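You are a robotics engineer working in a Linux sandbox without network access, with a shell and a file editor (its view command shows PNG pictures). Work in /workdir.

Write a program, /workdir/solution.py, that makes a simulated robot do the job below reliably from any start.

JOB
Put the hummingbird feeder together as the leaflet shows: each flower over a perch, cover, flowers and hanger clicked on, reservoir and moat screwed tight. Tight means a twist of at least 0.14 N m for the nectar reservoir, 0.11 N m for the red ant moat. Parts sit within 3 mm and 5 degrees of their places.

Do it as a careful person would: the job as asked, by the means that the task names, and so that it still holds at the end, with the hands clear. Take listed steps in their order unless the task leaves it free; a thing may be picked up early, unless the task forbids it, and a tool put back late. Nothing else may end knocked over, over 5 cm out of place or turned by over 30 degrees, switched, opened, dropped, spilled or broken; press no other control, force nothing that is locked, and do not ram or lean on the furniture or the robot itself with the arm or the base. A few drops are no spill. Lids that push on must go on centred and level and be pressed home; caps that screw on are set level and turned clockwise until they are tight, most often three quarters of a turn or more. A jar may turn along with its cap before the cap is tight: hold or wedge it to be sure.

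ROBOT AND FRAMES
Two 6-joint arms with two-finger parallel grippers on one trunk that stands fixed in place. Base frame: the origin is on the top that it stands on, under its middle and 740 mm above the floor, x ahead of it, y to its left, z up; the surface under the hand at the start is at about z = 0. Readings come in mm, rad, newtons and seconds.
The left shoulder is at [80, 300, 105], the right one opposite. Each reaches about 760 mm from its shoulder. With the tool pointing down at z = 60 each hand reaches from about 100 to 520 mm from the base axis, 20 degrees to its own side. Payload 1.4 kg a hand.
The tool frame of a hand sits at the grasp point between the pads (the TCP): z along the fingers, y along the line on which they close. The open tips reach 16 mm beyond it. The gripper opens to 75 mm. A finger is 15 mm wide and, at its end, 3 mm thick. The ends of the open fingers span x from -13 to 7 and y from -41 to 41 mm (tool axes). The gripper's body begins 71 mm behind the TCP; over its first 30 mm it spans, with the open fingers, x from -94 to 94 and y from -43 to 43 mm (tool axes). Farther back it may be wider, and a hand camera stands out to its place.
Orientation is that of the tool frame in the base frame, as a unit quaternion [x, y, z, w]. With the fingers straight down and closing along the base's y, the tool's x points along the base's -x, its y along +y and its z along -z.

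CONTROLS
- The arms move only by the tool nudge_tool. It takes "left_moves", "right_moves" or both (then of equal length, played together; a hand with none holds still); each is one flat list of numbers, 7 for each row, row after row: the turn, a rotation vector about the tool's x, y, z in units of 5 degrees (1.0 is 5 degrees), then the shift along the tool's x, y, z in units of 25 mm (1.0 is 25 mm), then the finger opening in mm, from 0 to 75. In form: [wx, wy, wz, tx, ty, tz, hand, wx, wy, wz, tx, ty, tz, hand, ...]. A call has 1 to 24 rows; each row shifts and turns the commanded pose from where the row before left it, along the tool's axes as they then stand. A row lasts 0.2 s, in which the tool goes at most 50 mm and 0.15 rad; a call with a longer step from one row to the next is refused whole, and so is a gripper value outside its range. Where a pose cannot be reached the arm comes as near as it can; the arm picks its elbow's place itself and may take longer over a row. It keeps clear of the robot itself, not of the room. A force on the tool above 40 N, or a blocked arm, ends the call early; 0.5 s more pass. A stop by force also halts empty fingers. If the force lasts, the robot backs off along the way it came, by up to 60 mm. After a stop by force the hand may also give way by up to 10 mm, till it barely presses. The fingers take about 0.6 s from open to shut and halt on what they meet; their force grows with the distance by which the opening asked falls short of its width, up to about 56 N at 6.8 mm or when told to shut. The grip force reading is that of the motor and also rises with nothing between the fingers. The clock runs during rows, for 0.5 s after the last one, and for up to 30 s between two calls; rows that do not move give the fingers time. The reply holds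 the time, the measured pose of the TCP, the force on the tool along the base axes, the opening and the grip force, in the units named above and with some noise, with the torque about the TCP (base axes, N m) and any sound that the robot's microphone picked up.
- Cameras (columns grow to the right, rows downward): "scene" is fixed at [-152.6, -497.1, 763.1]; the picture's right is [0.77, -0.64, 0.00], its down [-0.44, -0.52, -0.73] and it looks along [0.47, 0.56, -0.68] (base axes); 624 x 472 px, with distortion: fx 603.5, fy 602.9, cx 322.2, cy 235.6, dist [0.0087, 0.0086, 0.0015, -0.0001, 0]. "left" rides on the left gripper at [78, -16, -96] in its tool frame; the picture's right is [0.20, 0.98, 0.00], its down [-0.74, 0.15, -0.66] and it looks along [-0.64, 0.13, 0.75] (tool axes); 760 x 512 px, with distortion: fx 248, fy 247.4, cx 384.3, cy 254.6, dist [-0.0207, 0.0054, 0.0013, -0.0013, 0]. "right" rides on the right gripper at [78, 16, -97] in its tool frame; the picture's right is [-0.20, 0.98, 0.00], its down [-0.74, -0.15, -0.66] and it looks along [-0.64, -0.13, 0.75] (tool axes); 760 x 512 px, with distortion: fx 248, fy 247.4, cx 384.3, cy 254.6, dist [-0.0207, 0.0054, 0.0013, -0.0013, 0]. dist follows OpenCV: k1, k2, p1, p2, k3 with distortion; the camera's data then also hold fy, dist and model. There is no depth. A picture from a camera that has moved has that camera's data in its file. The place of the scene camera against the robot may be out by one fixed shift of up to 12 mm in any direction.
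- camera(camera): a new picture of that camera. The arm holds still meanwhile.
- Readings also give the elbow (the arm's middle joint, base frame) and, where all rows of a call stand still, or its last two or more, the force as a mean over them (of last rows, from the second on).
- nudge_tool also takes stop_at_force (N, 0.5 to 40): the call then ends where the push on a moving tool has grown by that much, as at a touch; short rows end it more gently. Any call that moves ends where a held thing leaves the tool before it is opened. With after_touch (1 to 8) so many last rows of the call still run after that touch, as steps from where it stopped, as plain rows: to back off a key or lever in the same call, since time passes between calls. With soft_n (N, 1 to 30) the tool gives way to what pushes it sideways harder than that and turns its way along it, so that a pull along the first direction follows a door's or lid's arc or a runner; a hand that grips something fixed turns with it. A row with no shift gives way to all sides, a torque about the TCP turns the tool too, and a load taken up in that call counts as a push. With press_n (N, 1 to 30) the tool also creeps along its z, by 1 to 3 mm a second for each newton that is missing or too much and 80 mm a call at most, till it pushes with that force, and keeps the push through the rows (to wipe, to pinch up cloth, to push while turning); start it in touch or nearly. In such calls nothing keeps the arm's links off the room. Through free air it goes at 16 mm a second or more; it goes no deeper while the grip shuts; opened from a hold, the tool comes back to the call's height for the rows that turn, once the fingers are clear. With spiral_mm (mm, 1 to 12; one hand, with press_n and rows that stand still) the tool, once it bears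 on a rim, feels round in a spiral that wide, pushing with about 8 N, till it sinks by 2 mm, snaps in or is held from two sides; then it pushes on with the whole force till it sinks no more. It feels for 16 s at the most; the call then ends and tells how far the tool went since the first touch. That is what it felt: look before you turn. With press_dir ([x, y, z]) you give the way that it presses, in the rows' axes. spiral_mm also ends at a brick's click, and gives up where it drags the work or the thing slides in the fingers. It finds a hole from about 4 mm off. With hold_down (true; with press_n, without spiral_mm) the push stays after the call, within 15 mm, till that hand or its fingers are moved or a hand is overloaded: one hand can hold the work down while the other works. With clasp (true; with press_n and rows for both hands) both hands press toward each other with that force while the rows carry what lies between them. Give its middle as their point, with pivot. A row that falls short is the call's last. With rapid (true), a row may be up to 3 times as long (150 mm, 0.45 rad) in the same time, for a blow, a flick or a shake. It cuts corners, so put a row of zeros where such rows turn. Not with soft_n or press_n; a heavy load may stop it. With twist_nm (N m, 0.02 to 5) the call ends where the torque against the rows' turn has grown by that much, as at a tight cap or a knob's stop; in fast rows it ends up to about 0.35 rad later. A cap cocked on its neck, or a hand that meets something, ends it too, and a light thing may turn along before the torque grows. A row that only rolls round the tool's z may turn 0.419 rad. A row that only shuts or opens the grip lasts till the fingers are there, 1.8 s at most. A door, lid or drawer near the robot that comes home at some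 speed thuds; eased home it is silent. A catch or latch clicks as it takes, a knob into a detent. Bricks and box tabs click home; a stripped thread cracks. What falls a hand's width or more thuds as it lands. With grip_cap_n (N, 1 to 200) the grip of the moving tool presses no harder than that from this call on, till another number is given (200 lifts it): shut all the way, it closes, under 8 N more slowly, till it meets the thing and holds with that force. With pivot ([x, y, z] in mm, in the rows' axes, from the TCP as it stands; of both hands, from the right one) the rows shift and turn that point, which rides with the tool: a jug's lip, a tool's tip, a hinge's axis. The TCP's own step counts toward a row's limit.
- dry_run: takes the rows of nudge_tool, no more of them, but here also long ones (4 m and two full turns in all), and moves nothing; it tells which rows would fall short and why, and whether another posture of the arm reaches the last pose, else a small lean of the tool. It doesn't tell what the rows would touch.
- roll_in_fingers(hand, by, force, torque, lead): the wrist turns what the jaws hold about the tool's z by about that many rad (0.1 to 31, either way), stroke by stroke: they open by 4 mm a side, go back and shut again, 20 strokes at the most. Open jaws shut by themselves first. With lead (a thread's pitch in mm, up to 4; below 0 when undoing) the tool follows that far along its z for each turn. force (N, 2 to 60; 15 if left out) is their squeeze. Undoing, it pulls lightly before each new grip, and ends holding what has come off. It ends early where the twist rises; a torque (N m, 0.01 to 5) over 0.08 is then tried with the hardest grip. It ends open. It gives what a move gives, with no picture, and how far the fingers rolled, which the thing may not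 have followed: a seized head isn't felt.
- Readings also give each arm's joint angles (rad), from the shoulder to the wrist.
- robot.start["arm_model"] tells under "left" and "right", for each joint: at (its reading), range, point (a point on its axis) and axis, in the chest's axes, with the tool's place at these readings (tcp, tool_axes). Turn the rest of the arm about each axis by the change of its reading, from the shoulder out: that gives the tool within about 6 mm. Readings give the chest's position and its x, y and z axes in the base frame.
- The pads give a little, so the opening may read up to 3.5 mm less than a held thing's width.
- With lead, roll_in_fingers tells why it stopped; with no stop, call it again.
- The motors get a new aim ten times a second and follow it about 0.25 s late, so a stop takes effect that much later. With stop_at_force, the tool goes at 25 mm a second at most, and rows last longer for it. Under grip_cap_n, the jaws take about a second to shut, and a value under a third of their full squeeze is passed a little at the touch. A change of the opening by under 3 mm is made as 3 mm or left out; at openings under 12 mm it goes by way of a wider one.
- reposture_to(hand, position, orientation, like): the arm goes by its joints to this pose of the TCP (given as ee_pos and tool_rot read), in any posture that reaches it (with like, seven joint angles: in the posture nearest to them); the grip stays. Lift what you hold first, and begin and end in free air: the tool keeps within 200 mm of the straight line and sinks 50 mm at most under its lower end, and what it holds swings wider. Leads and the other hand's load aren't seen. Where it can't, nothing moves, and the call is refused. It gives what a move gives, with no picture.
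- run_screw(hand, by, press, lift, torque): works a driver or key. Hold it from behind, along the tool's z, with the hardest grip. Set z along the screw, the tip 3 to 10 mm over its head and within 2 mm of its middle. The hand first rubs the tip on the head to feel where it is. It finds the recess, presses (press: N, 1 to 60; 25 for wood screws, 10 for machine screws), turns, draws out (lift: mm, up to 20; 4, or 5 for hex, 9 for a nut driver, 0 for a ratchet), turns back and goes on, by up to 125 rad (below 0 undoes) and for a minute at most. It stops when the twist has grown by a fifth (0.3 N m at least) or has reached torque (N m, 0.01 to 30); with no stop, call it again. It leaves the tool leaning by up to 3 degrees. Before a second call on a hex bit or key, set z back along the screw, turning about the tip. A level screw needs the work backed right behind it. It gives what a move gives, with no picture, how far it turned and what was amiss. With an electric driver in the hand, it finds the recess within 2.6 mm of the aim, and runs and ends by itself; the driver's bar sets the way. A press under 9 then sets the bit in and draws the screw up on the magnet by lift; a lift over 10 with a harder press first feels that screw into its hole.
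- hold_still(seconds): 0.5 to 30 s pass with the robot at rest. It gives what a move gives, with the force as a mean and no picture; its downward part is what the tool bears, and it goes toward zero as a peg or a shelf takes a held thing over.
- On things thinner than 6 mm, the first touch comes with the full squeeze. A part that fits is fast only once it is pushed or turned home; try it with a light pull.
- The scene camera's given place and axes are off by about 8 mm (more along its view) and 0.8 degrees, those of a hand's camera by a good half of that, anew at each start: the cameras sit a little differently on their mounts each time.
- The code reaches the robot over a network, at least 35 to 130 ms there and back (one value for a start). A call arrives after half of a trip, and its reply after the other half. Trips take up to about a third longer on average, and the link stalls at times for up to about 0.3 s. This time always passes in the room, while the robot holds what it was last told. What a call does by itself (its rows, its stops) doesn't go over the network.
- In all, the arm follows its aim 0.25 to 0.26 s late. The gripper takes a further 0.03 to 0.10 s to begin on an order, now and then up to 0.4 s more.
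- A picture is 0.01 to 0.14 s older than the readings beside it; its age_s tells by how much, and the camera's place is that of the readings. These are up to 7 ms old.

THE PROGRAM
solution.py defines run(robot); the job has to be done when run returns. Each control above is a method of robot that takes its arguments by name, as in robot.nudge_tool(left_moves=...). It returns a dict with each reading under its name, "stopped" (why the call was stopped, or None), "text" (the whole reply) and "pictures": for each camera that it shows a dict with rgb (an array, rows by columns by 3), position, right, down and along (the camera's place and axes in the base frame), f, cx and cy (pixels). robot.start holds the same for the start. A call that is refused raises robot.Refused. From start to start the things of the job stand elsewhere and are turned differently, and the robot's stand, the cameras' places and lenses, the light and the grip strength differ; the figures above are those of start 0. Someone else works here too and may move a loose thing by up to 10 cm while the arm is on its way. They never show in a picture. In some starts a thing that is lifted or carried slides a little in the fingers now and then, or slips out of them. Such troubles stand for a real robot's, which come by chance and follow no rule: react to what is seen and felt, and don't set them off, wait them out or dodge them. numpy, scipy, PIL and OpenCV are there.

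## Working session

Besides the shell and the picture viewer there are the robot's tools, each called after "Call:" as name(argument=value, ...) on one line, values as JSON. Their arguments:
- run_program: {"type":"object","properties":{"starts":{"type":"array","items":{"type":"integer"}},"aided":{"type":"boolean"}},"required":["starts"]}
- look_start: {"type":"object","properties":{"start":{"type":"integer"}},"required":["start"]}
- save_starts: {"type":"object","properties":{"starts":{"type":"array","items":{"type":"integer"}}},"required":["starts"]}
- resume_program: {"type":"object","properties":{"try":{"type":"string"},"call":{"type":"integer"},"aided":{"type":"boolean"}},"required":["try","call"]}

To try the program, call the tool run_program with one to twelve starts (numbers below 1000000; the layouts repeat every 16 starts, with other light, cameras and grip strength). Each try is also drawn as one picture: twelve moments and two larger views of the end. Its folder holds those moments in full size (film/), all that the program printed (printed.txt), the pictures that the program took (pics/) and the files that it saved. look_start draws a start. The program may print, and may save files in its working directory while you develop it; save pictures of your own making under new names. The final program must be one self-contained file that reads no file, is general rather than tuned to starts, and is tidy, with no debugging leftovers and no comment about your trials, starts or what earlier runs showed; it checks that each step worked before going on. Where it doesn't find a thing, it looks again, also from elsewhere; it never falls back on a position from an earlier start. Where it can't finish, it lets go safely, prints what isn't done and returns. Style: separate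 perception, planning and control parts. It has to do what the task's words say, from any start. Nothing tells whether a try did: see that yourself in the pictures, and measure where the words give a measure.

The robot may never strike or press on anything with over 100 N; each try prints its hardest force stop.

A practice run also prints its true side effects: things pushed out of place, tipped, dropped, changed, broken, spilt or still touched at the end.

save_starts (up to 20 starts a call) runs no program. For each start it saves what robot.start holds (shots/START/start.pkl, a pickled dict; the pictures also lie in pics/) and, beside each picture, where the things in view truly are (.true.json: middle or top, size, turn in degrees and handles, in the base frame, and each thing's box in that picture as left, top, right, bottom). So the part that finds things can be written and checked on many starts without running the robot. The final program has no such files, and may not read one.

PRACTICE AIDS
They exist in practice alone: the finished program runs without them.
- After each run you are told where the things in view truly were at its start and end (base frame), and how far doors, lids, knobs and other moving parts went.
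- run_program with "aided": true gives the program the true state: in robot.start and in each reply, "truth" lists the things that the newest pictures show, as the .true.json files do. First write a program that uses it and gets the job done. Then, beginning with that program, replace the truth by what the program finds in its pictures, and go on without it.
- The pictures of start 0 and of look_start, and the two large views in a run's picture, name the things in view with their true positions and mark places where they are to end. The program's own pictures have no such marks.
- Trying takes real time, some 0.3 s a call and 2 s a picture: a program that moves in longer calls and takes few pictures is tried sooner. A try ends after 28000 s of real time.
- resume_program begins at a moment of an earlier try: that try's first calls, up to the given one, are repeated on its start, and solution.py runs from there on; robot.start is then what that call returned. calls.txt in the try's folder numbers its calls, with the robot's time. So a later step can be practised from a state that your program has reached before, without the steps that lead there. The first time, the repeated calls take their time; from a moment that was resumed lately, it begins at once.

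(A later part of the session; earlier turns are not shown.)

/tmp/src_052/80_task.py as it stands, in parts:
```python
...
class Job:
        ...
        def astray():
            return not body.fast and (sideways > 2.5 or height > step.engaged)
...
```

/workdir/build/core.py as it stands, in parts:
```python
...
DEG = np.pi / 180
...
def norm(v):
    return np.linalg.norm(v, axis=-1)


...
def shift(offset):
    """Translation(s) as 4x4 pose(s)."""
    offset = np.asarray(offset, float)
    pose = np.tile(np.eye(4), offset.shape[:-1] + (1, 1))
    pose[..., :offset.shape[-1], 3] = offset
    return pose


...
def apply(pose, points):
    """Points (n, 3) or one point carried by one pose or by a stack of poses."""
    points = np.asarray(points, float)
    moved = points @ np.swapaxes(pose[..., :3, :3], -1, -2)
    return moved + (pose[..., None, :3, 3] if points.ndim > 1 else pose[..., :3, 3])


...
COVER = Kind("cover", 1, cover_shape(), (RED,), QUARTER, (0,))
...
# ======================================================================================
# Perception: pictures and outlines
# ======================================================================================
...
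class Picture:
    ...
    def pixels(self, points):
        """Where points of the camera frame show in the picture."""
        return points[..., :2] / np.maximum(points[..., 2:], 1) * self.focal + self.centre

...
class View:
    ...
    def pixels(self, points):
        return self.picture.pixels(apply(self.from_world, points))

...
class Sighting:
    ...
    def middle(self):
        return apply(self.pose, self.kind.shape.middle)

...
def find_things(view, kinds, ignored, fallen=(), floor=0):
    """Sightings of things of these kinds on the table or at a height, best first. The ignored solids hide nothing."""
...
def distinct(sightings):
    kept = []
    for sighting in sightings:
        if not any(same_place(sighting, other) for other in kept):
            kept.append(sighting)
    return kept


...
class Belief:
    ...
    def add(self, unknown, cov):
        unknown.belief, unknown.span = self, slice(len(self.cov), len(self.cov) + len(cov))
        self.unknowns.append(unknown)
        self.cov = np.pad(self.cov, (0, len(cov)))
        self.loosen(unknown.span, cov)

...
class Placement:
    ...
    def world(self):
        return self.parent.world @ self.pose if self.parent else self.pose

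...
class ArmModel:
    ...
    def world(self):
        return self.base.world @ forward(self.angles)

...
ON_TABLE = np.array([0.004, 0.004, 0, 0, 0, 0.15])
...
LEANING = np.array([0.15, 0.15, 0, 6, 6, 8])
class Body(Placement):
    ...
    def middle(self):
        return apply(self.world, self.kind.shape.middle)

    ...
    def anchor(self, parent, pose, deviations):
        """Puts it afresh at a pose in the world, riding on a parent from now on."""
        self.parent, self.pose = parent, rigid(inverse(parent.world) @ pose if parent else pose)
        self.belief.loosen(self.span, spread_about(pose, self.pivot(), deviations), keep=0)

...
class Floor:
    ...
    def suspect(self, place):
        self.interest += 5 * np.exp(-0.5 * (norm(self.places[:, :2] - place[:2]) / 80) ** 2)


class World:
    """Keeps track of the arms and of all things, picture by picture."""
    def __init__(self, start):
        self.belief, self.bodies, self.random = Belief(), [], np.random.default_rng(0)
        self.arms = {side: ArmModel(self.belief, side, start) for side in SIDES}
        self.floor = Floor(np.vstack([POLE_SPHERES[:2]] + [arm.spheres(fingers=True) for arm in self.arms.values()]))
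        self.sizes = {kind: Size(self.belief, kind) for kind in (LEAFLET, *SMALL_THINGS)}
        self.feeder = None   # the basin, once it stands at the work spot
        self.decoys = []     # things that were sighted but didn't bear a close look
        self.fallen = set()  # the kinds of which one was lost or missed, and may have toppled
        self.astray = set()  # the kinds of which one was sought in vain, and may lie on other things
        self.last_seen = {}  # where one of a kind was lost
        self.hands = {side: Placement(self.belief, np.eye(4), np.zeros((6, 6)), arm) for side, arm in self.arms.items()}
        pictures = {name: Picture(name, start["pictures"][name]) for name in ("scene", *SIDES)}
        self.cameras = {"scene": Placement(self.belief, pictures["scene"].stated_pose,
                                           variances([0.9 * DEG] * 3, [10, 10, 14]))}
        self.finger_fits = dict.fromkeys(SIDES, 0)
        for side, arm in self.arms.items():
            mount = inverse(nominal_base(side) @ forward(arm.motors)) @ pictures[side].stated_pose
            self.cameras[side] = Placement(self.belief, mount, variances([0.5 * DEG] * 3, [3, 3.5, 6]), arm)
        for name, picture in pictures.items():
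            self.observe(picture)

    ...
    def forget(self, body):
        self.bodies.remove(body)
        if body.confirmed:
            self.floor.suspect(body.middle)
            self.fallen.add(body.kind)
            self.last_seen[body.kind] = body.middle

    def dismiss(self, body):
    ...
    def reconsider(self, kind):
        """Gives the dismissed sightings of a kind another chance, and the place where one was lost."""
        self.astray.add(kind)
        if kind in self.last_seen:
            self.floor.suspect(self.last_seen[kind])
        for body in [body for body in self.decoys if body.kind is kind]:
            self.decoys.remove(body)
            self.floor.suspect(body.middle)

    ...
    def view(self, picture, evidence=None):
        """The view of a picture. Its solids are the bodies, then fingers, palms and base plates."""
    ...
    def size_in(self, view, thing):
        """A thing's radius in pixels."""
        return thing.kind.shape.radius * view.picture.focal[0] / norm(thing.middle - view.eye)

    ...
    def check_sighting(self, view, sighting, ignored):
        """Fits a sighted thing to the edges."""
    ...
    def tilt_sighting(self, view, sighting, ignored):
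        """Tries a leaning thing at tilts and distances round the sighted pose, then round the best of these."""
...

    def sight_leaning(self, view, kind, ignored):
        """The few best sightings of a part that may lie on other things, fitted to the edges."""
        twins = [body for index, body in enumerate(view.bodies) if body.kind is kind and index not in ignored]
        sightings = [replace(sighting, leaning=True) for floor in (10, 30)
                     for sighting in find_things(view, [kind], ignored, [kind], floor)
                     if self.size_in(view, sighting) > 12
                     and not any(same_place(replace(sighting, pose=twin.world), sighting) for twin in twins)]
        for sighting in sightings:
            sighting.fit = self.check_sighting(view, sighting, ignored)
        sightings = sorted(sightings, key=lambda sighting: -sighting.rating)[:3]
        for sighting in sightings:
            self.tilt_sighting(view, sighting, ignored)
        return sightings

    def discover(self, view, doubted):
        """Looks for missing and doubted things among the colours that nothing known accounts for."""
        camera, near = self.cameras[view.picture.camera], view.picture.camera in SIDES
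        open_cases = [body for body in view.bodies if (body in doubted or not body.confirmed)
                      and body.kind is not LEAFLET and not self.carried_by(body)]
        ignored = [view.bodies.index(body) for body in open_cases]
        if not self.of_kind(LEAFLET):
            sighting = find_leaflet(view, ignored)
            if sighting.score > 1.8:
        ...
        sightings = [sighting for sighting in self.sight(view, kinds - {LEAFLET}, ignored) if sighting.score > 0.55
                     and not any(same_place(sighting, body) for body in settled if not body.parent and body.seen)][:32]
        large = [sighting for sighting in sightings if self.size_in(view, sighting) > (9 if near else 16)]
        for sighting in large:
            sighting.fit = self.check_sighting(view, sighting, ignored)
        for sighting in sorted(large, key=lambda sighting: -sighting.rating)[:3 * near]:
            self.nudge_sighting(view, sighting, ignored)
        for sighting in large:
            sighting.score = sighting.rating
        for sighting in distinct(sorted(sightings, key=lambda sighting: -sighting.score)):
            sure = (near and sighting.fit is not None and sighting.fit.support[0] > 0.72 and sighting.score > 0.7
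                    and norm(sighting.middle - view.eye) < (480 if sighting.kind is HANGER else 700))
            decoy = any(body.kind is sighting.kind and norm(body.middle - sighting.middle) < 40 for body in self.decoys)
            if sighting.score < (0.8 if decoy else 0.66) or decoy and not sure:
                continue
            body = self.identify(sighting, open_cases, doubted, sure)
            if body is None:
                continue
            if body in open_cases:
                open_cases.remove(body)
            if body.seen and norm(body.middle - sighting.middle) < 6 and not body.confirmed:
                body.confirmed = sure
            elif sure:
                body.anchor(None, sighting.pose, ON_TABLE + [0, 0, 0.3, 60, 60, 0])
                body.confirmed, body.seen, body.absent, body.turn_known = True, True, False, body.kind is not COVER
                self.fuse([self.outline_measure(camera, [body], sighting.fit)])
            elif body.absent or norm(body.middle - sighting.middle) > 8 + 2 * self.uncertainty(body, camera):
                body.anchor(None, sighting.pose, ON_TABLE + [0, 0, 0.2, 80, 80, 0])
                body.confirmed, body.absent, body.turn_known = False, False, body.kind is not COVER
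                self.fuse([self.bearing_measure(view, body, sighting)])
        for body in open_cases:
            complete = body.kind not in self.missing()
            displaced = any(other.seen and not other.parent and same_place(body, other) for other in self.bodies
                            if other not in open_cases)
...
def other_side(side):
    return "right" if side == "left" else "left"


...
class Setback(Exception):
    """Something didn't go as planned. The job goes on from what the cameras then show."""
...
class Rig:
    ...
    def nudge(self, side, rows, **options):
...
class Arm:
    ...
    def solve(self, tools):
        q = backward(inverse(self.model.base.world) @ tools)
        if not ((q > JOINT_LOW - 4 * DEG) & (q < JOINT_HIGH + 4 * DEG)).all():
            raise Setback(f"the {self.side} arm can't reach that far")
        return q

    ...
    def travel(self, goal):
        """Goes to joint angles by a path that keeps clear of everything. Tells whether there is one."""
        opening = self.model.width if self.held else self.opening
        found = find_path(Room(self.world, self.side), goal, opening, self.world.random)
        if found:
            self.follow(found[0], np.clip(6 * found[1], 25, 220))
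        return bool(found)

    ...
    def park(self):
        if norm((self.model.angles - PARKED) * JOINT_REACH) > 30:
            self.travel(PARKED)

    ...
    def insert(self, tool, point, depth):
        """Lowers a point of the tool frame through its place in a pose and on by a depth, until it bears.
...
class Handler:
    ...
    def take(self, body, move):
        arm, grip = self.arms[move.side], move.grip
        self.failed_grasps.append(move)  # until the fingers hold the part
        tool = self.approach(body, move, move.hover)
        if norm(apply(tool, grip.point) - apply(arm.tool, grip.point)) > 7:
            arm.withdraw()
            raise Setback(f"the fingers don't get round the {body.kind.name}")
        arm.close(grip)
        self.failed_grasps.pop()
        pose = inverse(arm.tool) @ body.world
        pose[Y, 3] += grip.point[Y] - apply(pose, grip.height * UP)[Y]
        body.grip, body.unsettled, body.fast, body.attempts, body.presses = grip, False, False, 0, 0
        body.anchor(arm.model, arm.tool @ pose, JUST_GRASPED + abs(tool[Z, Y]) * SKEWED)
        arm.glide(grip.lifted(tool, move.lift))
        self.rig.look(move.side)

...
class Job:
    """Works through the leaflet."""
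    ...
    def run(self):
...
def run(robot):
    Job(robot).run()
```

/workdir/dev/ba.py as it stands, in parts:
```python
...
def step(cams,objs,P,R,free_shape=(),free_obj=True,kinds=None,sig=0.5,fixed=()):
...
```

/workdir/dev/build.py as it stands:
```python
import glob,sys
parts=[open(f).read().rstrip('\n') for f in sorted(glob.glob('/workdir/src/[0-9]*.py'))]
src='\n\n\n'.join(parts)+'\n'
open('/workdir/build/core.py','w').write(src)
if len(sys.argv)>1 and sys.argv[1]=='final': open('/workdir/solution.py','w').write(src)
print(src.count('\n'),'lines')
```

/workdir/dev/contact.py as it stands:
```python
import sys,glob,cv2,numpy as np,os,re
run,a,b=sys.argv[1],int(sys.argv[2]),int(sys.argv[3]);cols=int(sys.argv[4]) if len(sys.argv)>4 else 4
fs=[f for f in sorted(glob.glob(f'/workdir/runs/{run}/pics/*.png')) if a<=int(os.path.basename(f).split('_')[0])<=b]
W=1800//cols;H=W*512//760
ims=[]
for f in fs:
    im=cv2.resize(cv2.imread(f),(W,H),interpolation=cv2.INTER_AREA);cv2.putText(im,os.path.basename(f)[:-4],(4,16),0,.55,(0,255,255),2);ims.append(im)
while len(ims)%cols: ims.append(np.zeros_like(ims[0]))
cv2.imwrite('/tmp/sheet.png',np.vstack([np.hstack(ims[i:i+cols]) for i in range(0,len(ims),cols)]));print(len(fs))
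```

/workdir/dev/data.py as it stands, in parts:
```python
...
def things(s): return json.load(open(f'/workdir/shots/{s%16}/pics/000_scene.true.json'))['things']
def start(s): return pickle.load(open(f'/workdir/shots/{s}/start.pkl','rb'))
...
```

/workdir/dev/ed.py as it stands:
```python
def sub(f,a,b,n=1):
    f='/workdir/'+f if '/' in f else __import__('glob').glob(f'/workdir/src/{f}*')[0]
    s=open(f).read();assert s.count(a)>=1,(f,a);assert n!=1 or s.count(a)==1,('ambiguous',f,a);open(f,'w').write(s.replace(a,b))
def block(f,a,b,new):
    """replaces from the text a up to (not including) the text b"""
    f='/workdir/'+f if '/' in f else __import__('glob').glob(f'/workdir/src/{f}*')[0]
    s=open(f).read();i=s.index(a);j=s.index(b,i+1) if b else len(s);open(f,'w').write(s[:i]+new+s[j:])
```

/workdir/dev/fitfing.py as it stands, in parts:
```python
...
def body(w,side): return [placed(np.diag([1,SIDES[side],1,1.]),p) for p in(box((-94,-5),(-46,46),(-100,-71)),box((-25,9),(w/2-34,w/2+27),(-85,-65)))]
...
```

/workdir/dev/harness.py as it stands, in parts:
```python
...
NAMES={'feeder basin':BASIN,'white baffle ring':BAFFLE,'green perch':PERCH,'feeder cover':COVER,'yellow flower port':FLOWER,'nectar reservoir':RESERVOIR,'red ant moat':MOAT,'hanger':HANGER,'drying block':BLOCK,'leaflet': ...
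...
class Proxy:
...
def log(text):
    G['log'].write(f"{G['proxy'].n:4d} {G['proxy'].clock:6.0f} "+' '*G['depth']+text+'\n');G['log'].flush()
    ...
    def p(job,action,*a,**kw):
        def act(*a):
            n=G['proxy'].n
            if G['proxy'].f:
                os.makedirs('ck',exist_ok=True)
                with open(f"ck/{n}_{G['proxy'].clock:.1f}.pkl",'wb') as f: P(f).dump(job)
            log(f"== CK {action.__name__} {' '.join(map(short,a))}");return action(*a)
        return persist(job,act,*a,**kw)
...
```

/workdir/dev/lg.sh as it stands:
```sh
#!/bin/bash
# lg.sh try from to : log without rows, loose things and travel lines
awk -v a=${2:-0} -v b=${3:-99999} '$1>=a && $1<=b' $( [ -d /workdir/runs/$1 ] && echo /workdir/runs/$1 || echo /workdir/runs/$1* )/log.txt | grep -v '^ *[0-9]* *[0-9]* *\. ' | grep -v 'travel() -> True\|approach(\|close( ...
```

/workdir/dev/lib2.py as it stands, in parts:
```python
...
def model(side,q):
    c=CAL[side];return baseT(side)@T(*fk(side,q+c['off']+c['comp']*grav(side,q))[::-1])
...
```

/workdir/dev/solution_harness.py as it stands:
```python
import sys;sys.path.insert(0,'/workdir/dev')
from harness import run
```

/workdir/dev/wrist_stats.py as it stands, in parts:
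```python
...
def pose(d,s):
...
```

```bash
cd /workdir; python3 - <<'E'
import sys;sys.path.insert(0,'/workdir/dev')
from ed import *
sub('55','''        self.last_seen = {}  # where one of a kind was lost
''','''        self.losses = []     # the kind and the last place of each thing that was lost
''')
sub('55','''            self.last_seen[body.kind] = body.middle
''','''            self.losses.append((body.kind, body.middle))
''')
sub('55','''        """Gives the dismissed sightings of a kind another chance, and the place where one was lost."""
        self.astray.add(kind)
        if kind in self.last_seen:
            self.floor.suspect(self.last_seen[kind])
''','''        """Gives another chance to the places where a thing of this kind was lost, and to dismissed sightings."""
        for lost, place in self.losses:
            if lost is kind:
                self.astray.add(kind)
                self.floor.suspect(place)
''')
sub('55','''        self.astray = set()  # the kinds of which one was sought in vain, and may lie on other things
''','''        self.astray = set()  # the kinds of which one was lost and sought in vain, and may lie on other things
''')
block('55','''    def sight_leaning(self''','''    def discover(self''','''    def sight_leaning(self, view, kind, ignored):
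        """Sightings of a part that may lie on other things. Only those that fit the edges well are kept."""
        twins = [body for index, body in enumerate(view.bodies) if body.kind is kind and index not in ignored]
        sightings = [replace(sighting, leaning=True) for floor in (10, 30)
                     for sighting in find_things(view, [kind], ignored, [kind], floor)
                     if all(self.size_in(view, sighting) < norm(view.pixels(sighting.middle) - view.pixels(twin.middle))
                            for twin in twins) and self.size_in(view, sighting) > 12]
        for sighting in sightings:
            sighting.fit = self.check_sighting(view, sighting, ignored)
        sightings = sorted(sightings, key=lambda sighting: -sighting.rating)[:3]
        for sighting in sightings:
            self.tilt_sighting(view, sighting, ignored)
        return [replace(sighting, score=sighting.rating) for sighting in sightings
                if sighting.fit.support[0] > 0.75 and sighting.rating > 0.7]

''')
sub('55','''            sighting.score = sighting.rating
        for sighting in distinct(''','''            sighting.score = sighting.rating
        if near:
            sightings += [found for kind in kinds & self.astray for found in self.sight_leaning(view, kind, ignored)]
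        for sighting in distinct(''')
sub('55','''                body.anchor(None, sighting.pose, ON_TABLE + [0, 0, 0.3, 60, 60, 0])
                body.confirmed, body.seen, body.absent, body.turn_known = True, True, False, body.kind is not COVER
''','''                body.anchor(None, sighting.pose, ON_TABLE + [0, 0, 0.3, 60, 60, 0] + 3 * LEANING * sighting.leaning)
                body.confirmed, body.turn_known = not sighting.leaning, body.kind is not COVER
                body.seen, body.absent = True, False
''')
sub('80','''        self.failed_grasps.pop()
''','''        self.failed_grasps.pop()
        self.world.astray.discard(body.kind)
''')
E
python3 dev/build.py; awk 'length>120' build/core.py
cat > dev/exp_lean.py <<'E'
# lets parts fall over the feeder instead of putting them on
put_on=Job.put_on;done=collections.Counter();rng=np.random.default_rng(int(px.start['pictures']['scene']['rgb'].sum())%9973 if 'pictures' in px.start and px.start['pictures'] else 1)
R=limit['drops'];out=[]
def put(job,step,body,move,seat):
    name=step.kind.name
    if name not in R or done[name]>=R[name][0]: return put_on(job,step,body,move,seat)
    done[name]+=1;w=job.world;arm=job.arms[move.side];job.arms[other_side(move.side)].park()
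    c=w.feeder.world[:3,3]
    for _ in range(30):
        a=rng.uniform(0,6.28);d=rng.uniform(*R[name][1]);t=move.hover;p=apply(t@body.pose,body.kind.shape.middle)
        t=shift([c[0]+d*np.cos(a)-p[0],c[1]+d*np.sin(a)-p[1],R[name][2]])@t
        try:
            if arm.travel(arm.solve(t)): break
        except Setback: pass
    op=min(arm.model.width+14,75);job.rig.nudge(move.side,[[0]*6+[op]]*3);arm.opening=op
    w.forget(body);raise Setback(f'EXP drop {name} d{d:.0f}')
Job.put_on=put
sl=World.sight_leaning
def s2(w,view,kind,ign):
    t=time.process_time();r=sl(w,view,kind,ign)
    T=[(t_['centre'],t_['tilt']) for t_ in px.last.get('truth') or [] if NAMES[t_['name']] is kind]
    log(f"LEAN {kind.name} {time.process_time()-t:.0f}s "+' '.join(f"{s.middle.round()}t{np.arccos(s.pose[2,2].clip(-1,1))/DEG:.0f} r{s.score:.2f} s{s.fit.support[0]:.2f} d{s.fit.detail[0]:.2f};" for s in r)+f' T{T}')
    return r
World.sight_leaning=s2
job.run()
E
echo '{"setbacks":14,"until":"perch","exp":"exp_lean.py","drops":{"baffle":[2,[15,85],5],"cover":[2,[10,100],5]}}' > dev/limit.json; cp dev/solution_harness.py solution.py
```

```text
3284 lines
```

Call:
run_program(starts=[229,231,233,237], aided=true)

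```text
start 229: the program ran to its end; ended at 694 s after 207 calls; force stops 0; side effects: none; picture: runs/092_start229/film.png
truly, at the start (base frame, mm): feeder basin middle [332.0, -14.0, 13.0], turned -94.0 degrees; white baffle ring middle [307.0, 214.0, 9.0], turned 155.0 degrees; green perch middle [495.0, 65.0, 10.0], turned 79.0 degrees; green perch middle [344.0, 437.0, 10.0], turned -78.0 degrees; green perch middle [142.0, -243.0, 10.0], turned -77.0 degrees; green perch middle [259.0, -201.0, 10.0], turned 31.0 degrees; feeder cover middle [497.0, 467.0, 15.0], turned -127.0 degrees; yellow flower port middle [387.0, -356.0, 11.0], turned 127.0 degrees; yellow flower port middle [276.0, -307.0, 11.0], turned -122.0 degrees; yellow flower port middle [497.0, -362.0, 11.0], turned 151.0 degrees; yellow flower port middle [275.0, 115.0, 11.0], turned -108.0 degrees; nectar reservoir middle [452.0, -119.0, 28.0], turned -85.0 degrees; red ant moat middle [584.0, -359.0, 20.0], turned -84.0 degrees; hanger middle [128.0, -62.0, 8.0], turned -92.0 degrees; drying block middle [460.0, -200.0, 13.0], turned -90.0 degrees; leaflet middle [662.0, -18.0, 133.0], turned -91.0 degrees
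truly, at the end (base frame, mm): feeder basin middle [297.0, -9.0, 13.0], turned -90.0 degrees; white baffle ring middle [214.0, 35.0, 24.0], turned 118.0 degrees; green perch middle [344.0, 437.0, 10.0], turned -78.0 degrees; green perch middle [142.0, -243.0, 10.0], turned -77.0 degrees; feeder cover middle [539.0, 435.0, 15.0], turned -126.0 degrees; yellow flower port middle [387.0, -356.0, 11.0], turned 127.0 degrees; yellow flower port middle [497.0, -362.0, 11.0], turned 151.0 degrees; yellow flower port middle [275.0, 115.0, 11.0], turned -108.0 degrees; nectar reservoir middle [452.0, -119.0, 28.0], turned -85.0 degrees; red ant moat middle [584.0, -359.0, 20.0], turned -84.0 degrees; hanger middle [128.0, -62.0, 8.0], turned -92.0 degrees; drying block middle [460.0, -200.0, 13.0], turned -90.0 degrees; leaflet middle [662.0, -18.0, 133.0], turned -91.0 degrees
[54] EXP drop baffle d49. [75] no baffle in sight. [99] no baffle in sight. [118] no baffle in sight. [136] no baffle in sight. [160] no baffle in sight. [183] no baffle in sight. [207] EXP drop baffle d80. ENOUGH
calls 207 pics 87 clock 694 real 704 cpu 290

start 231: the program ran to its end; ended at 946 s after 307 calls; force stops 0; side effects: none; picture: runs/092_start231/film.png
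truly, at the start (base frame, mm): feeder basin middle [275.0, 17.0, 13.0], turned -167.0 degrees; white baffle ring middle [102.0, 109.0, 9.0], turned -64.0 degrees; green perch middle [181.0, 258.0, 10.0], turned 146.0 degrees; green perch middle [552.0, 349.0, 10.0], turned -131.0 degrees; green perch middle [210.0, -396.0, 10.0], turned -130.0 degrees; green perch middle [418.0, -94.0, 10.0], turned -76.0 degrees; feeder cover middle [442.0, 209.0, 15.0], turned -95.0 degrees; yellow flower port middle [516.0, -287.0, 11.0], turned -113.0 degrees; yellow flower port middle [208.0, -148.0, 11.0], turned -103.0 degrees; yellow flower port middle [516.0, -345.0, 11.0], turned -176.0 degrees; yellow flower port middle [295.0, -169.0, 11.0], turned -116.0 degrees; nectar reservoir middle [358.0, -300.0, 29.0], turned 66.0 degrees; red ant moat middle [363.0, -175.0, 20.0], turned -46.0 degrees; hanger middle [460.0, 16.0, 8.0], turned -152.0 degrees; drying block middle [460.0, -200.0, 13.0], turned -90.0 degrees; leaflet middle [653.0, -64.0, 133.0], turned -90.0 degrees
truly, at the end (base frame, mm): feeder basin middle [285.0, -6.0, 13.0], turned -90.0 degrees; white baffle ring middle [284.0, -7.0, 13.0], turned -34.0 degrees; green perch middle [181.0, 258.0, 10.0], turned 146.0 degrees; green perch middle [552.0, 349.0, 10.0], turned -131.0 degrees; green perch middle [210.0, -396.0, 10.0], turned -130.0 degrees; green perch middle [418.0, -94.0, 10.0], turned -76.0 degrees; feeder cover middle [285.0, -6.0, 34.0], turned -179.0 degrees; yellow flower port middle [516.0, -287.0, 11.0], turned -113.0 degrees; yellow flower port middle [207.0, -149.0, 11.0], turned -103.0 degrees; yellow flower port middle [516.0, -345.0, 11.0], turned -176.0 degrees; yellow flower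 port middle [295.0, -169.0, 11.0], turned -116.0 degrees; nectar reservoir middle [358.0, -300.0, 29.0], turned 66.0 degrees; red ant moat middle [363.0, -175.0, 20.0], turned -46.0 degrees; hanger middle [460.0, 16.0, 8.0], turned -152.0 degrees; drying block middle [460.0, -200.0, 13.0], turned -90.0 degrees; leaflet middle [653.0, -64.0, 133.0], turned -90.0 degrees
[53] EXP drop baffle d19. [72] no baffle in sight. [93] no baffle in sight. [111] EXP drop baffle d27. [130] no baffle in sight. [166] the cover didn't show plainly. [178] EXP drop cover d98. [196] no cover in sight. [215] no cover in sight. [233] no cover in sight. [250] EXP drop cover d20. [269] no cover in sight. ENOUGH
calls 307 pics 114 clock 946 real 931 cpu 385

start 233: the program ran to its end; ended at 744 s after 253 calls; force stops 0; side effects: none; picture: runs/092_start233/film.png
truly, at the start (base frame, mm): feeder basin middle [350.0, 70.0, 13.0], turned -90.0 degrees; white baffle ring middle [348.0, 521.0, 9.0], turned 178.0 degrees; green perch middle [177.0, 113.0, 10.0], turned -166.0 degrees; green perch middle [496.0, 301.0, 10.0], turned -30.0 degrees; green perch middle [107.0, -53.0, 10.0], turned 43.0 degrees; green perch middle [379.0, -227.0, 10.0], turned -69.0 degrees; feeder cover middle [236.0, 318.0, 15.0], turned 58.0 degrees; yellow flower port middle [278.0, -163.0, 11.0], turned -86.0 degrees; yellow flower port middle [453.0, 176.0, 11.0], turned 81.0 degrees; yellow flower port middle [514.0, 107.0, 11.0], turned -37.0 degrees; yellow flower port middle [203.0, -1.0, 11.0], turned -108.0 degrees; nectar reservoir middle [321.0, -82.0, 29.0], turned 82.0 degrees; red ant moat middle [541.0, -280.0, 20.0], turned 37.0 degrees; hanger middle [620.0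, 431.0, 8.0], turned 54.0 degrees; drying block middle [439.0, -98.0, 13.0], turned -87.0 degrees; leaflet middle [664.0, 70.0, 133.0], turned -90.0 degrees
truly, at the end (base frame, mm): feeder basin middle [305.0, 68.0, 13.0], turned -88.0 degrees; white baffle ring middle [306.0, 68.0, 13.0], turned 145.0 degrees; green perch middle [177.0, 113.0, 10.0], turned -166.0 degrees; green perch middle [496.0, 301.0, 10.0], turned -30.0 degrees; green perch middle [107.0, -53.0, 10.0], turned 43.0 degrees; green perch middle [379.0, -227.0, 10.0], turned -69.0 degrees; feeder cover middle [305.0, 68.0, 34.0], turned 1.0 degrees; yellow flower port middle [278.0, -163.0, 11.0], turned -86.0 degrees; yellow flower port middle [453.0, 176.0, 11.0], turned 81.0 degrees; yellow flower port middle [514.0, 107.0, 11.0], turned -37.0 degrees; yellow flower port middle [203.0, -1.0, 11.0], turned -108.0 degrees; nectar reservoir middle [321.0, -82.0, 29.0], turned 82.0 degrees; red ant moat middle [541.0, -280.0, 20.0], turned 37.0 degrees; hanger middle [620.0, 431.0, 8.0], turned 54.0 degrees; drying block middle [439.0, -98.0, 13.0], turned -87.0 degrees; leaflet middle [664.0, 70.0, 133.0], turned -90.0 degrees
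[60] EXP drop baffle d44. [79] no baffle in sight. [97] EXP drop baffle d32. [117] no baffle in sight. [159] EXP drop cover d97. [177] no cover in sight. [195] EXP drop cover d45. [216] no cover in sight. ENOUGH
calls 253 pics 87 clock 744 real 742 cpu 282

start 237: the program ran to its end; ended at 681 s after 240 calls; force stops 0; side effects: none; picture: runs/092_start237/film.png
truly, at the start (base frame, mm): feeder basin middle [351.0, 46.0, 13.0], turned -96.0 degrees; white baffle ring middle [187.0, 245.0, 9.0], turned 24.0 degrees; green perch middle [476.0, 120.0, 10.0], turned -170.0 degrees; green perch middle [220.0, 429.0, 10.0], turned 88.0 degrees; green perch middle [508.0, -215.0, 10.0], turned -65.0 degrees; green perch middle [405.0, -208.0, 10.0], turned 65.0 degrees; feeder cover middle [440.0, 310.0, 15.0], turned -70.0 degrees; yellow flower port middle [342.0, -85.0, 11.0], turned 112.0 degrees; yellow flower port middle [316.0, -289.0, 11.0], turned 104.0 degrees; yellow flower port middle [147.0, 34.0, 11.0], turned -170.0 degrees; yellow flower port middle [449.0, -324.0, 11.0], turned 2.0 degrees; nectar reservoir middle [192.0, -160.0, 29.0], turned -46.0 degrees; red ant moat middle [649.0, -223.0, 20.0], turned 108.0 degrees; hanger middle [284.0, 181.0, 8.0], turned -145.0 degrees; drying block middle [460.0, -100.0, 13.0], turned -90.0 degrees; leaflet middle [646.0, 58.0, 133.0], turned -91.0 degrees
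truly, at the end (base frame, mm): feeder basin middle [290.0, 27.0, 13.0], turned -90.0 degrees; white baffle ring middle [290.0, 27.0, 13.0], turned 36.0 degrees; green perch middle [476.0, 120.0, 10.0], turned -170.0 degrees; green perch middle [220.0, 429.0, 10.0], turned 88.0 degrees; green perch middle [508.0, -215.0, 10.0], turned -65.0 degrees; green perch middle [405.0, -208.0, 10.0], turned 65.0 degrees; feeder cover middle [290.0, 27.0, 34.0], turned -90.0 degrees; yellow flower port middle [346.0, -92.0, 11.0], turned 114.0 degrees; yellow flower port middle [316.0, -289.0, 11.0], turned 104.0 degrees; yellow flower port middle [147.0, 34.0, 11.0], turned -170.0 degrees; yellow flower port middle [449.0, -324.0, 11.0], turned 2.0 degrees; nectar reservoir middle [192.0, -160.0, 29.0], turned -46.0 degrees; red ant moat middle [649.0, -223.0, 20.0], turned 108.0 degrees; hanger middle [284.0, 181.0, 8.0], turned -145.0 degrees; drying block middle [460.0, -100.0, 13.0], turned -90.0 degrees; leaflet middle [646.0, 58.0, 133.0], turned -91.0 degrees
[51] EXP drop baffle d54. [69] no baffle in sight. [85] EXP drop baffle d54. [104] no baffle in sight. [146] EXP drop cover d49. [164] no cover in sight. [180] EXP drop cover d53. [198] no cover in sight. ENOUGH
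calls 240 pics 84 clock 681 real 716 cpu 272
```

```bash
cd /workdir; cp dev/versions/090.py solution.py; bash dev/lg.sh 092_start229 54 207 | grep -v "^[0-9]* LOOK\|pick()" | cut -c1-200 | head -120
```

```text
54 PRINT Trying again: EXP drop baffle d49.
54 == CK a baffle
54 search()
56 search()
59 search()
61 search()
63 search()
65 search()
67 check_seats(baffle baffle@[0 0 9])
67 make_out(baffle@[290 -11 13])
75 PRINT Trying again: no baffle in sight.
75 == CK a baffle
75 search()
77 LEAN baffle [280 25 28]t21 r0.81 s0.90 d0.89; [281 26 29]t20 r0.86 s0.94 d0.90; [281 26 28]t21 r0.82 s0.91 d0.89; T[([289.0, 27.0, 27.0], 23)]
77 search()
77 make_out(baffle@[280 26 29])
79 LEAN baffle [596 165 10]t6 r0.84 s1.00 d1.00; [281 25 28]t22 r0.75 s0.91 d0.72; T[([289.0, 27.0, 27.0], 23)]
82 LEAN baffle T[([289.0, 27.0, 27.0], 23)]
82 search()
82 make_out(baffle@[596 165 10])
85 LEAN baffle T[([289.0, 27.0, 27.0], 23)]
85 search()
88 LEAN baffle T[([289.0, 27.0, 27.0], 23)]
88 search()
90 LEAN baffle T[([289.0, 27.0, 27.0], 23)]
90 search()
92 LEAN baffle [581 -193 15]t10 r0.78 s0.83 d0.83; T[([289.0, 27.0, 27.0], 23)]
92 check_seats(baffle baffle@[0 0 9])
92 make_out(baffle@[290 -11 13])
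99 PRINT Trying again: no baffle in sight.
99 == CK a baffle
99 search()
101 LEAN baffle T[([289.0, 27.0, 27.0], 23)]
101 search()
103 LEAN baffle T[([289.0, 27.0, 27.0], 23)]
103 search()
105 LEAN baffle T[([289.0, 27.0, 27.0], 23)]
105 search()
107 LEAN baffle T[([289.0, 27.0, 27.0], 23)]
107 search()
109 LEAN baffle [580 -190 17]t24 r0.77 s0.83 d0.80; T[([289.0, 27.0, 27.0], 23)]
109 search()
109 make_out(baffle@[602 -204 -4])
111 LEAN baffle T[([289.0, 27.0, 27.0], 23)]
111 check_seats(baffle baffle@[0 0 9])
111 make_out(baffle@[290 -11 13])
118 PRINT Trying again: no baffle in sight.
118 == CK a baffle
118 search()
120 LEAN baffle T[([289.0, 27.0, 27.0], 23)]
120 search()
122 LEAN baffle T[([289.0, 27.0, 27.0], 23)]
122 search()
124 LEAN baffle T[([289.0, 27.0, 27.0], 23)]
124 search()
126 LEAN baffle T[([289.0, 27.0, 27.0], 23)]
126 search()
128 LEAN baffle T[([289.0, 27.0, 27.0], 23)]
128 search()
130 LEAN baffle T[([289.0, 27.0, 27.0], 23)]
130 check_seats(baffle baffle@[0 0 9])
130 make_out(baffle@[290 -11 13])
136 PRINT Trying again: no baffle in sight.
136 == CK a baffle
136 search()
138 LEAN baffle T[([289.0, 27.0, 27.0], 23)]
138 search()
140 LEAN baffle [583 151 9]t10 r0.82 s1.00 d1.00; [578 122 11]t9 r0.84 s1.00 d1.00; [579 -2 12]t6 r0.83 s1.00 d1.00; T[([289.0, 27.0, 27.0], 23)]
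140 search()
140 make_out(baffle@[575 125 10])
142 LEAN baffle [587 164 13]t13 r0.85 s1.00 d1.00; T[([289.0, 27.0, 27.0], 23)]
142 search()
142 make_out(baffle@[616 -10 -1])
144 LEAN baffle T[([289.0, 27.0, 27.0], 23)]
146 LEAN baffle T[([289.0, 27.0, 27.0], 23)]
148 LEAN baffle T[([289.0, 27.0, 27.0], 23)]
148 search()
148 make_out(baffle@[581 160 16])
150 LEAN baffle T[([289.0, 27.0, 27.0], 23)]
152 LEAN baffle T[([289.0, 27.0, 27.0], 23)]
152 search()
154 LEAN baffle T[([289.0, 27.0, 27.0], 23)]
154 check_seats(baffle baffle@[0 0 9])
154 make_out(baffle@[290 -11 13])
160 PRINT Trying again: no baffle in sight.
160 == CK a baffle
160 search()
162 LEAN baffle T[([289.0, 27.0, 27.0], 23)]
162 search()
164 LEAN baffle T[([289.0, 27.0, 27.0], 23)]
164 search()
166 LEAN baffle [583 -188 20]t17 r0.72 s0.80 d0.80; T[([289.0, 27.0, 27.0], 23)]
166 search()
166 make_out(baffle@[576 -180 26])
168 LEAN baffle T[([289.0, 27.0, 27.0], 23)]
170 LEAN baffle T[([289.0, 27.0, 27.0], 23)]
173 LEAN baffle T[([289.0, 27.0, 27.0], 23)]
173 search()
175 LEAN baffle T[([289.0, 27.0, 27.0], 23)]
175 search()
177 LEAN baffle [281 25 29]t24 r0.83 s0.94 d0.93; [281 25 29]t24 r0.84 s0.94 d0.94; T[([289.0, 27.0, 27.0], 23)]
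177 check_seats(baffle baffle@[0 0 9])
177 make_out(baffle@[290 -11 13])
179 LEAN baffle T[([289.0, 27.0, 27.0], 23)]
183 PRINT Trying again: no baffle in sight.
183 == CK a baffle
183 search()
185 LEAN baffle T[([289.0, 27.0, 27.0], 23)]
185 search()
188 LEAN baffle T[([289.0, 27.0, 27.0], 23)]
188 search()
188 make_out(baffle@[214 991 9])
190 LEAN baffle T[([289.0, 27.0, 27.0], 23)]
190 search()
192 LEAN baffle [281 26 28]t23 r0.84 s0.95 d0.94; [280 26 28]t23 r0.85 s0.96 d0.95; [280 26 28]t23 r0.86 s0.95 d0.95; T[([289.0, 27.0, 27.0], 23)]
192 search()
192 make_out(baffle@[281 26 28])
195 LEAN baffle [596 159 15]t10 r0.84 s1.00 d1.00; [281 25 28]t22 r0.75 s0.93 d0.73; T[([289.0, 27.0, 27.0], 23)]
199 LEAN baffle T[([289.0, 27.0, 27.0], 23)]
207 PRINT Trying again: EXP drop baffle d80.
```

```bash
cd /workdir; grep "LEAN\|PRINT" runs/092_start231/log.txt | sed -E 's/ +/ /g' | cut -c1-250; python3 dev/contact.py 092_start229 54 125 5
```

```text
 53 155 PRINT Trying again: EXP drop baffle d19.
 72 204 PRINT Trying again: no baffle in sight.
 74 211 LEAN baffle 0s T[([278.0, 17.0, 23.0], 17)]
 76 214 LEAN baffle 1s T[]
 78 220 LEAN baffle 2s T[]
 80 226 LEAN baffle 5s [279. 20. 26.]t14 r0.80 s0.93 d0.89; [279. 18. 27.]t14 r0.78 s0.93 d0.89; T[([278.0, 17.0, 23.0], 17)]
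 82 235 LEAN baffle 3s [ 99. 580. 42.]t24 r0.72 s0.84 d0.84; [ 91. 644. 37.]t27 r0.74 s0.84 d0.86; T[([278.0, 17.0, 23.0], 17)]
 84 246 LEAN baffle 0s T[([278.0, 17.0, 23.0], 17)]
 93 275 PRINT Trying again: no baffle in sight.
 95 280 LEAN baffle 5s [574. 82. 19.]t0 r0.82 s1.00 d1.00; [282. 20. 23.]t16 r0.77 s0.99 d0.66; [295. 8. 15.]t13 r0.71 s0.86 d0.62; T[([278.0, 17.0, 23.0], 17)]
 97 290 LEAN baffle 4s T[]
 99 299 LEAN baffle 4s [279. 22. 24.]t17 r0.72 s0.92 d0.69; T[([278.0, 17.0, 23.0], 17)]
 101 308 LEAN baffle 5s [278. 22. 24.]t16 r0.75 s0.93 d0.74; [279. 22. 24.]t16 r0.75 s0.93 d0.75; T[([278.0, 17.0, 23.0], 17)]
 111 347 PRINT Trying again: EXP drop baffle d27.
 130 400 PRINT Trying again: no baffle in sight.
 132 407 LEAN baffle 5s [285. -26. 25.]t15 r0.71 s0.83 d0.78; [285. -27. 25.]t15 r0.70 s0.80 d0.79; T[([286.0, -32.0, 23.0], 16)]
 134 416 LEAN baffle 8s [287. -28. 23.]t17 r0.87 s0.98 d0.97; [287. -28. 24.]t16 r0.86 s0.97 d0.96; [287. -28. 23.]t16 r0.87 s0.99 d0.96; T[([286.0, -32.0, 23.0], 16)]
 166 500 PRINT Trying again: the cover didn't show plainly.
 178 529 PRINT Trying again: EXP drop cover d98.
 196 581 PRINT Trying again: no cover in sight.
 198 589 LEAN cover 0s T[([237.0, -93.0, 39.0], 2)]
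 200 593 LEAN cover 7s T[([237.0, -93.0, 39.0], 2)]
 202 605 LEAN cover 8s T[([237.0, -93.0, 39.0], 2)]
 204 618 LEAN cover 8s T[([237.0, -93.0, 39.0], 2)]
 206 632 LEAN cover 6s T[([237.0, -93.0, 39.0], 2)]
 208 642 LEAN cover 0s T[([237.0, -93.0, 39.0], 2)]
 215 666 PRINT Trying again: no cover in sight.
 217 673 LEAN cover 0s T[([237.0, -93.0, 39.0], 2)]
 219 678 LEAN cover 7s T[([237.0, -93.0, 39.0], 2)]
 221 688 LEAN cover 5s T[([237.0, -93.0, 39.0], 2)]
 223 698 LEAN cover 0s T[([237.0, -93.0, 39.0], 2)]
 225 702 LEAN cover 7s T[([237.0, -93.0, 39.0], 2)]
 227 713 LEAN cover 5s T[([237.0, -93.0, 39.0], 2)]
 233 733 PRINT Trying again: no cover in sight.
 235 740 LEAN cover 0s T[([237.0, -93.0, 39.0], 2)]
 237 746 LEAN cover 8s [238. -88. 38.]t2 r0.87 s0.97 d0.94; [238. -88. 39.]t2 r0.88 s0.97 d0.95; T[([237.0, -93.0, 39.0], 2)]
 239 759 LEAN cover 8s [238. -88. 38.]t2 r0.82 s1.00 d0.76; [238. -88. 39.]t2 r0.89 s1.00 d0.94; T[([237.0, -93.0, 39.0], 2)]
 250 797 PRINT Trying again: EXP drop cover d20.
 269 850 PRINT Trying again: no cover in sight.
 271 855 LEAN cover 9s [309. -11. 38.]t6 r0.76 s0.89 d0.73; [309. -10. 38.]t5 r0.85 s0.96 d0.89; T[([309.0, -16.0, 38.0], 6)]
 273 869 LEAN cover 9s [309. -11. 38.]t6 r0.82 s0.98 d0.66; [309. -11. 38.]t6 r0.84 s0.99 d0.84; T[([309.0, -16.0, 38.0], 6)]
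21
```

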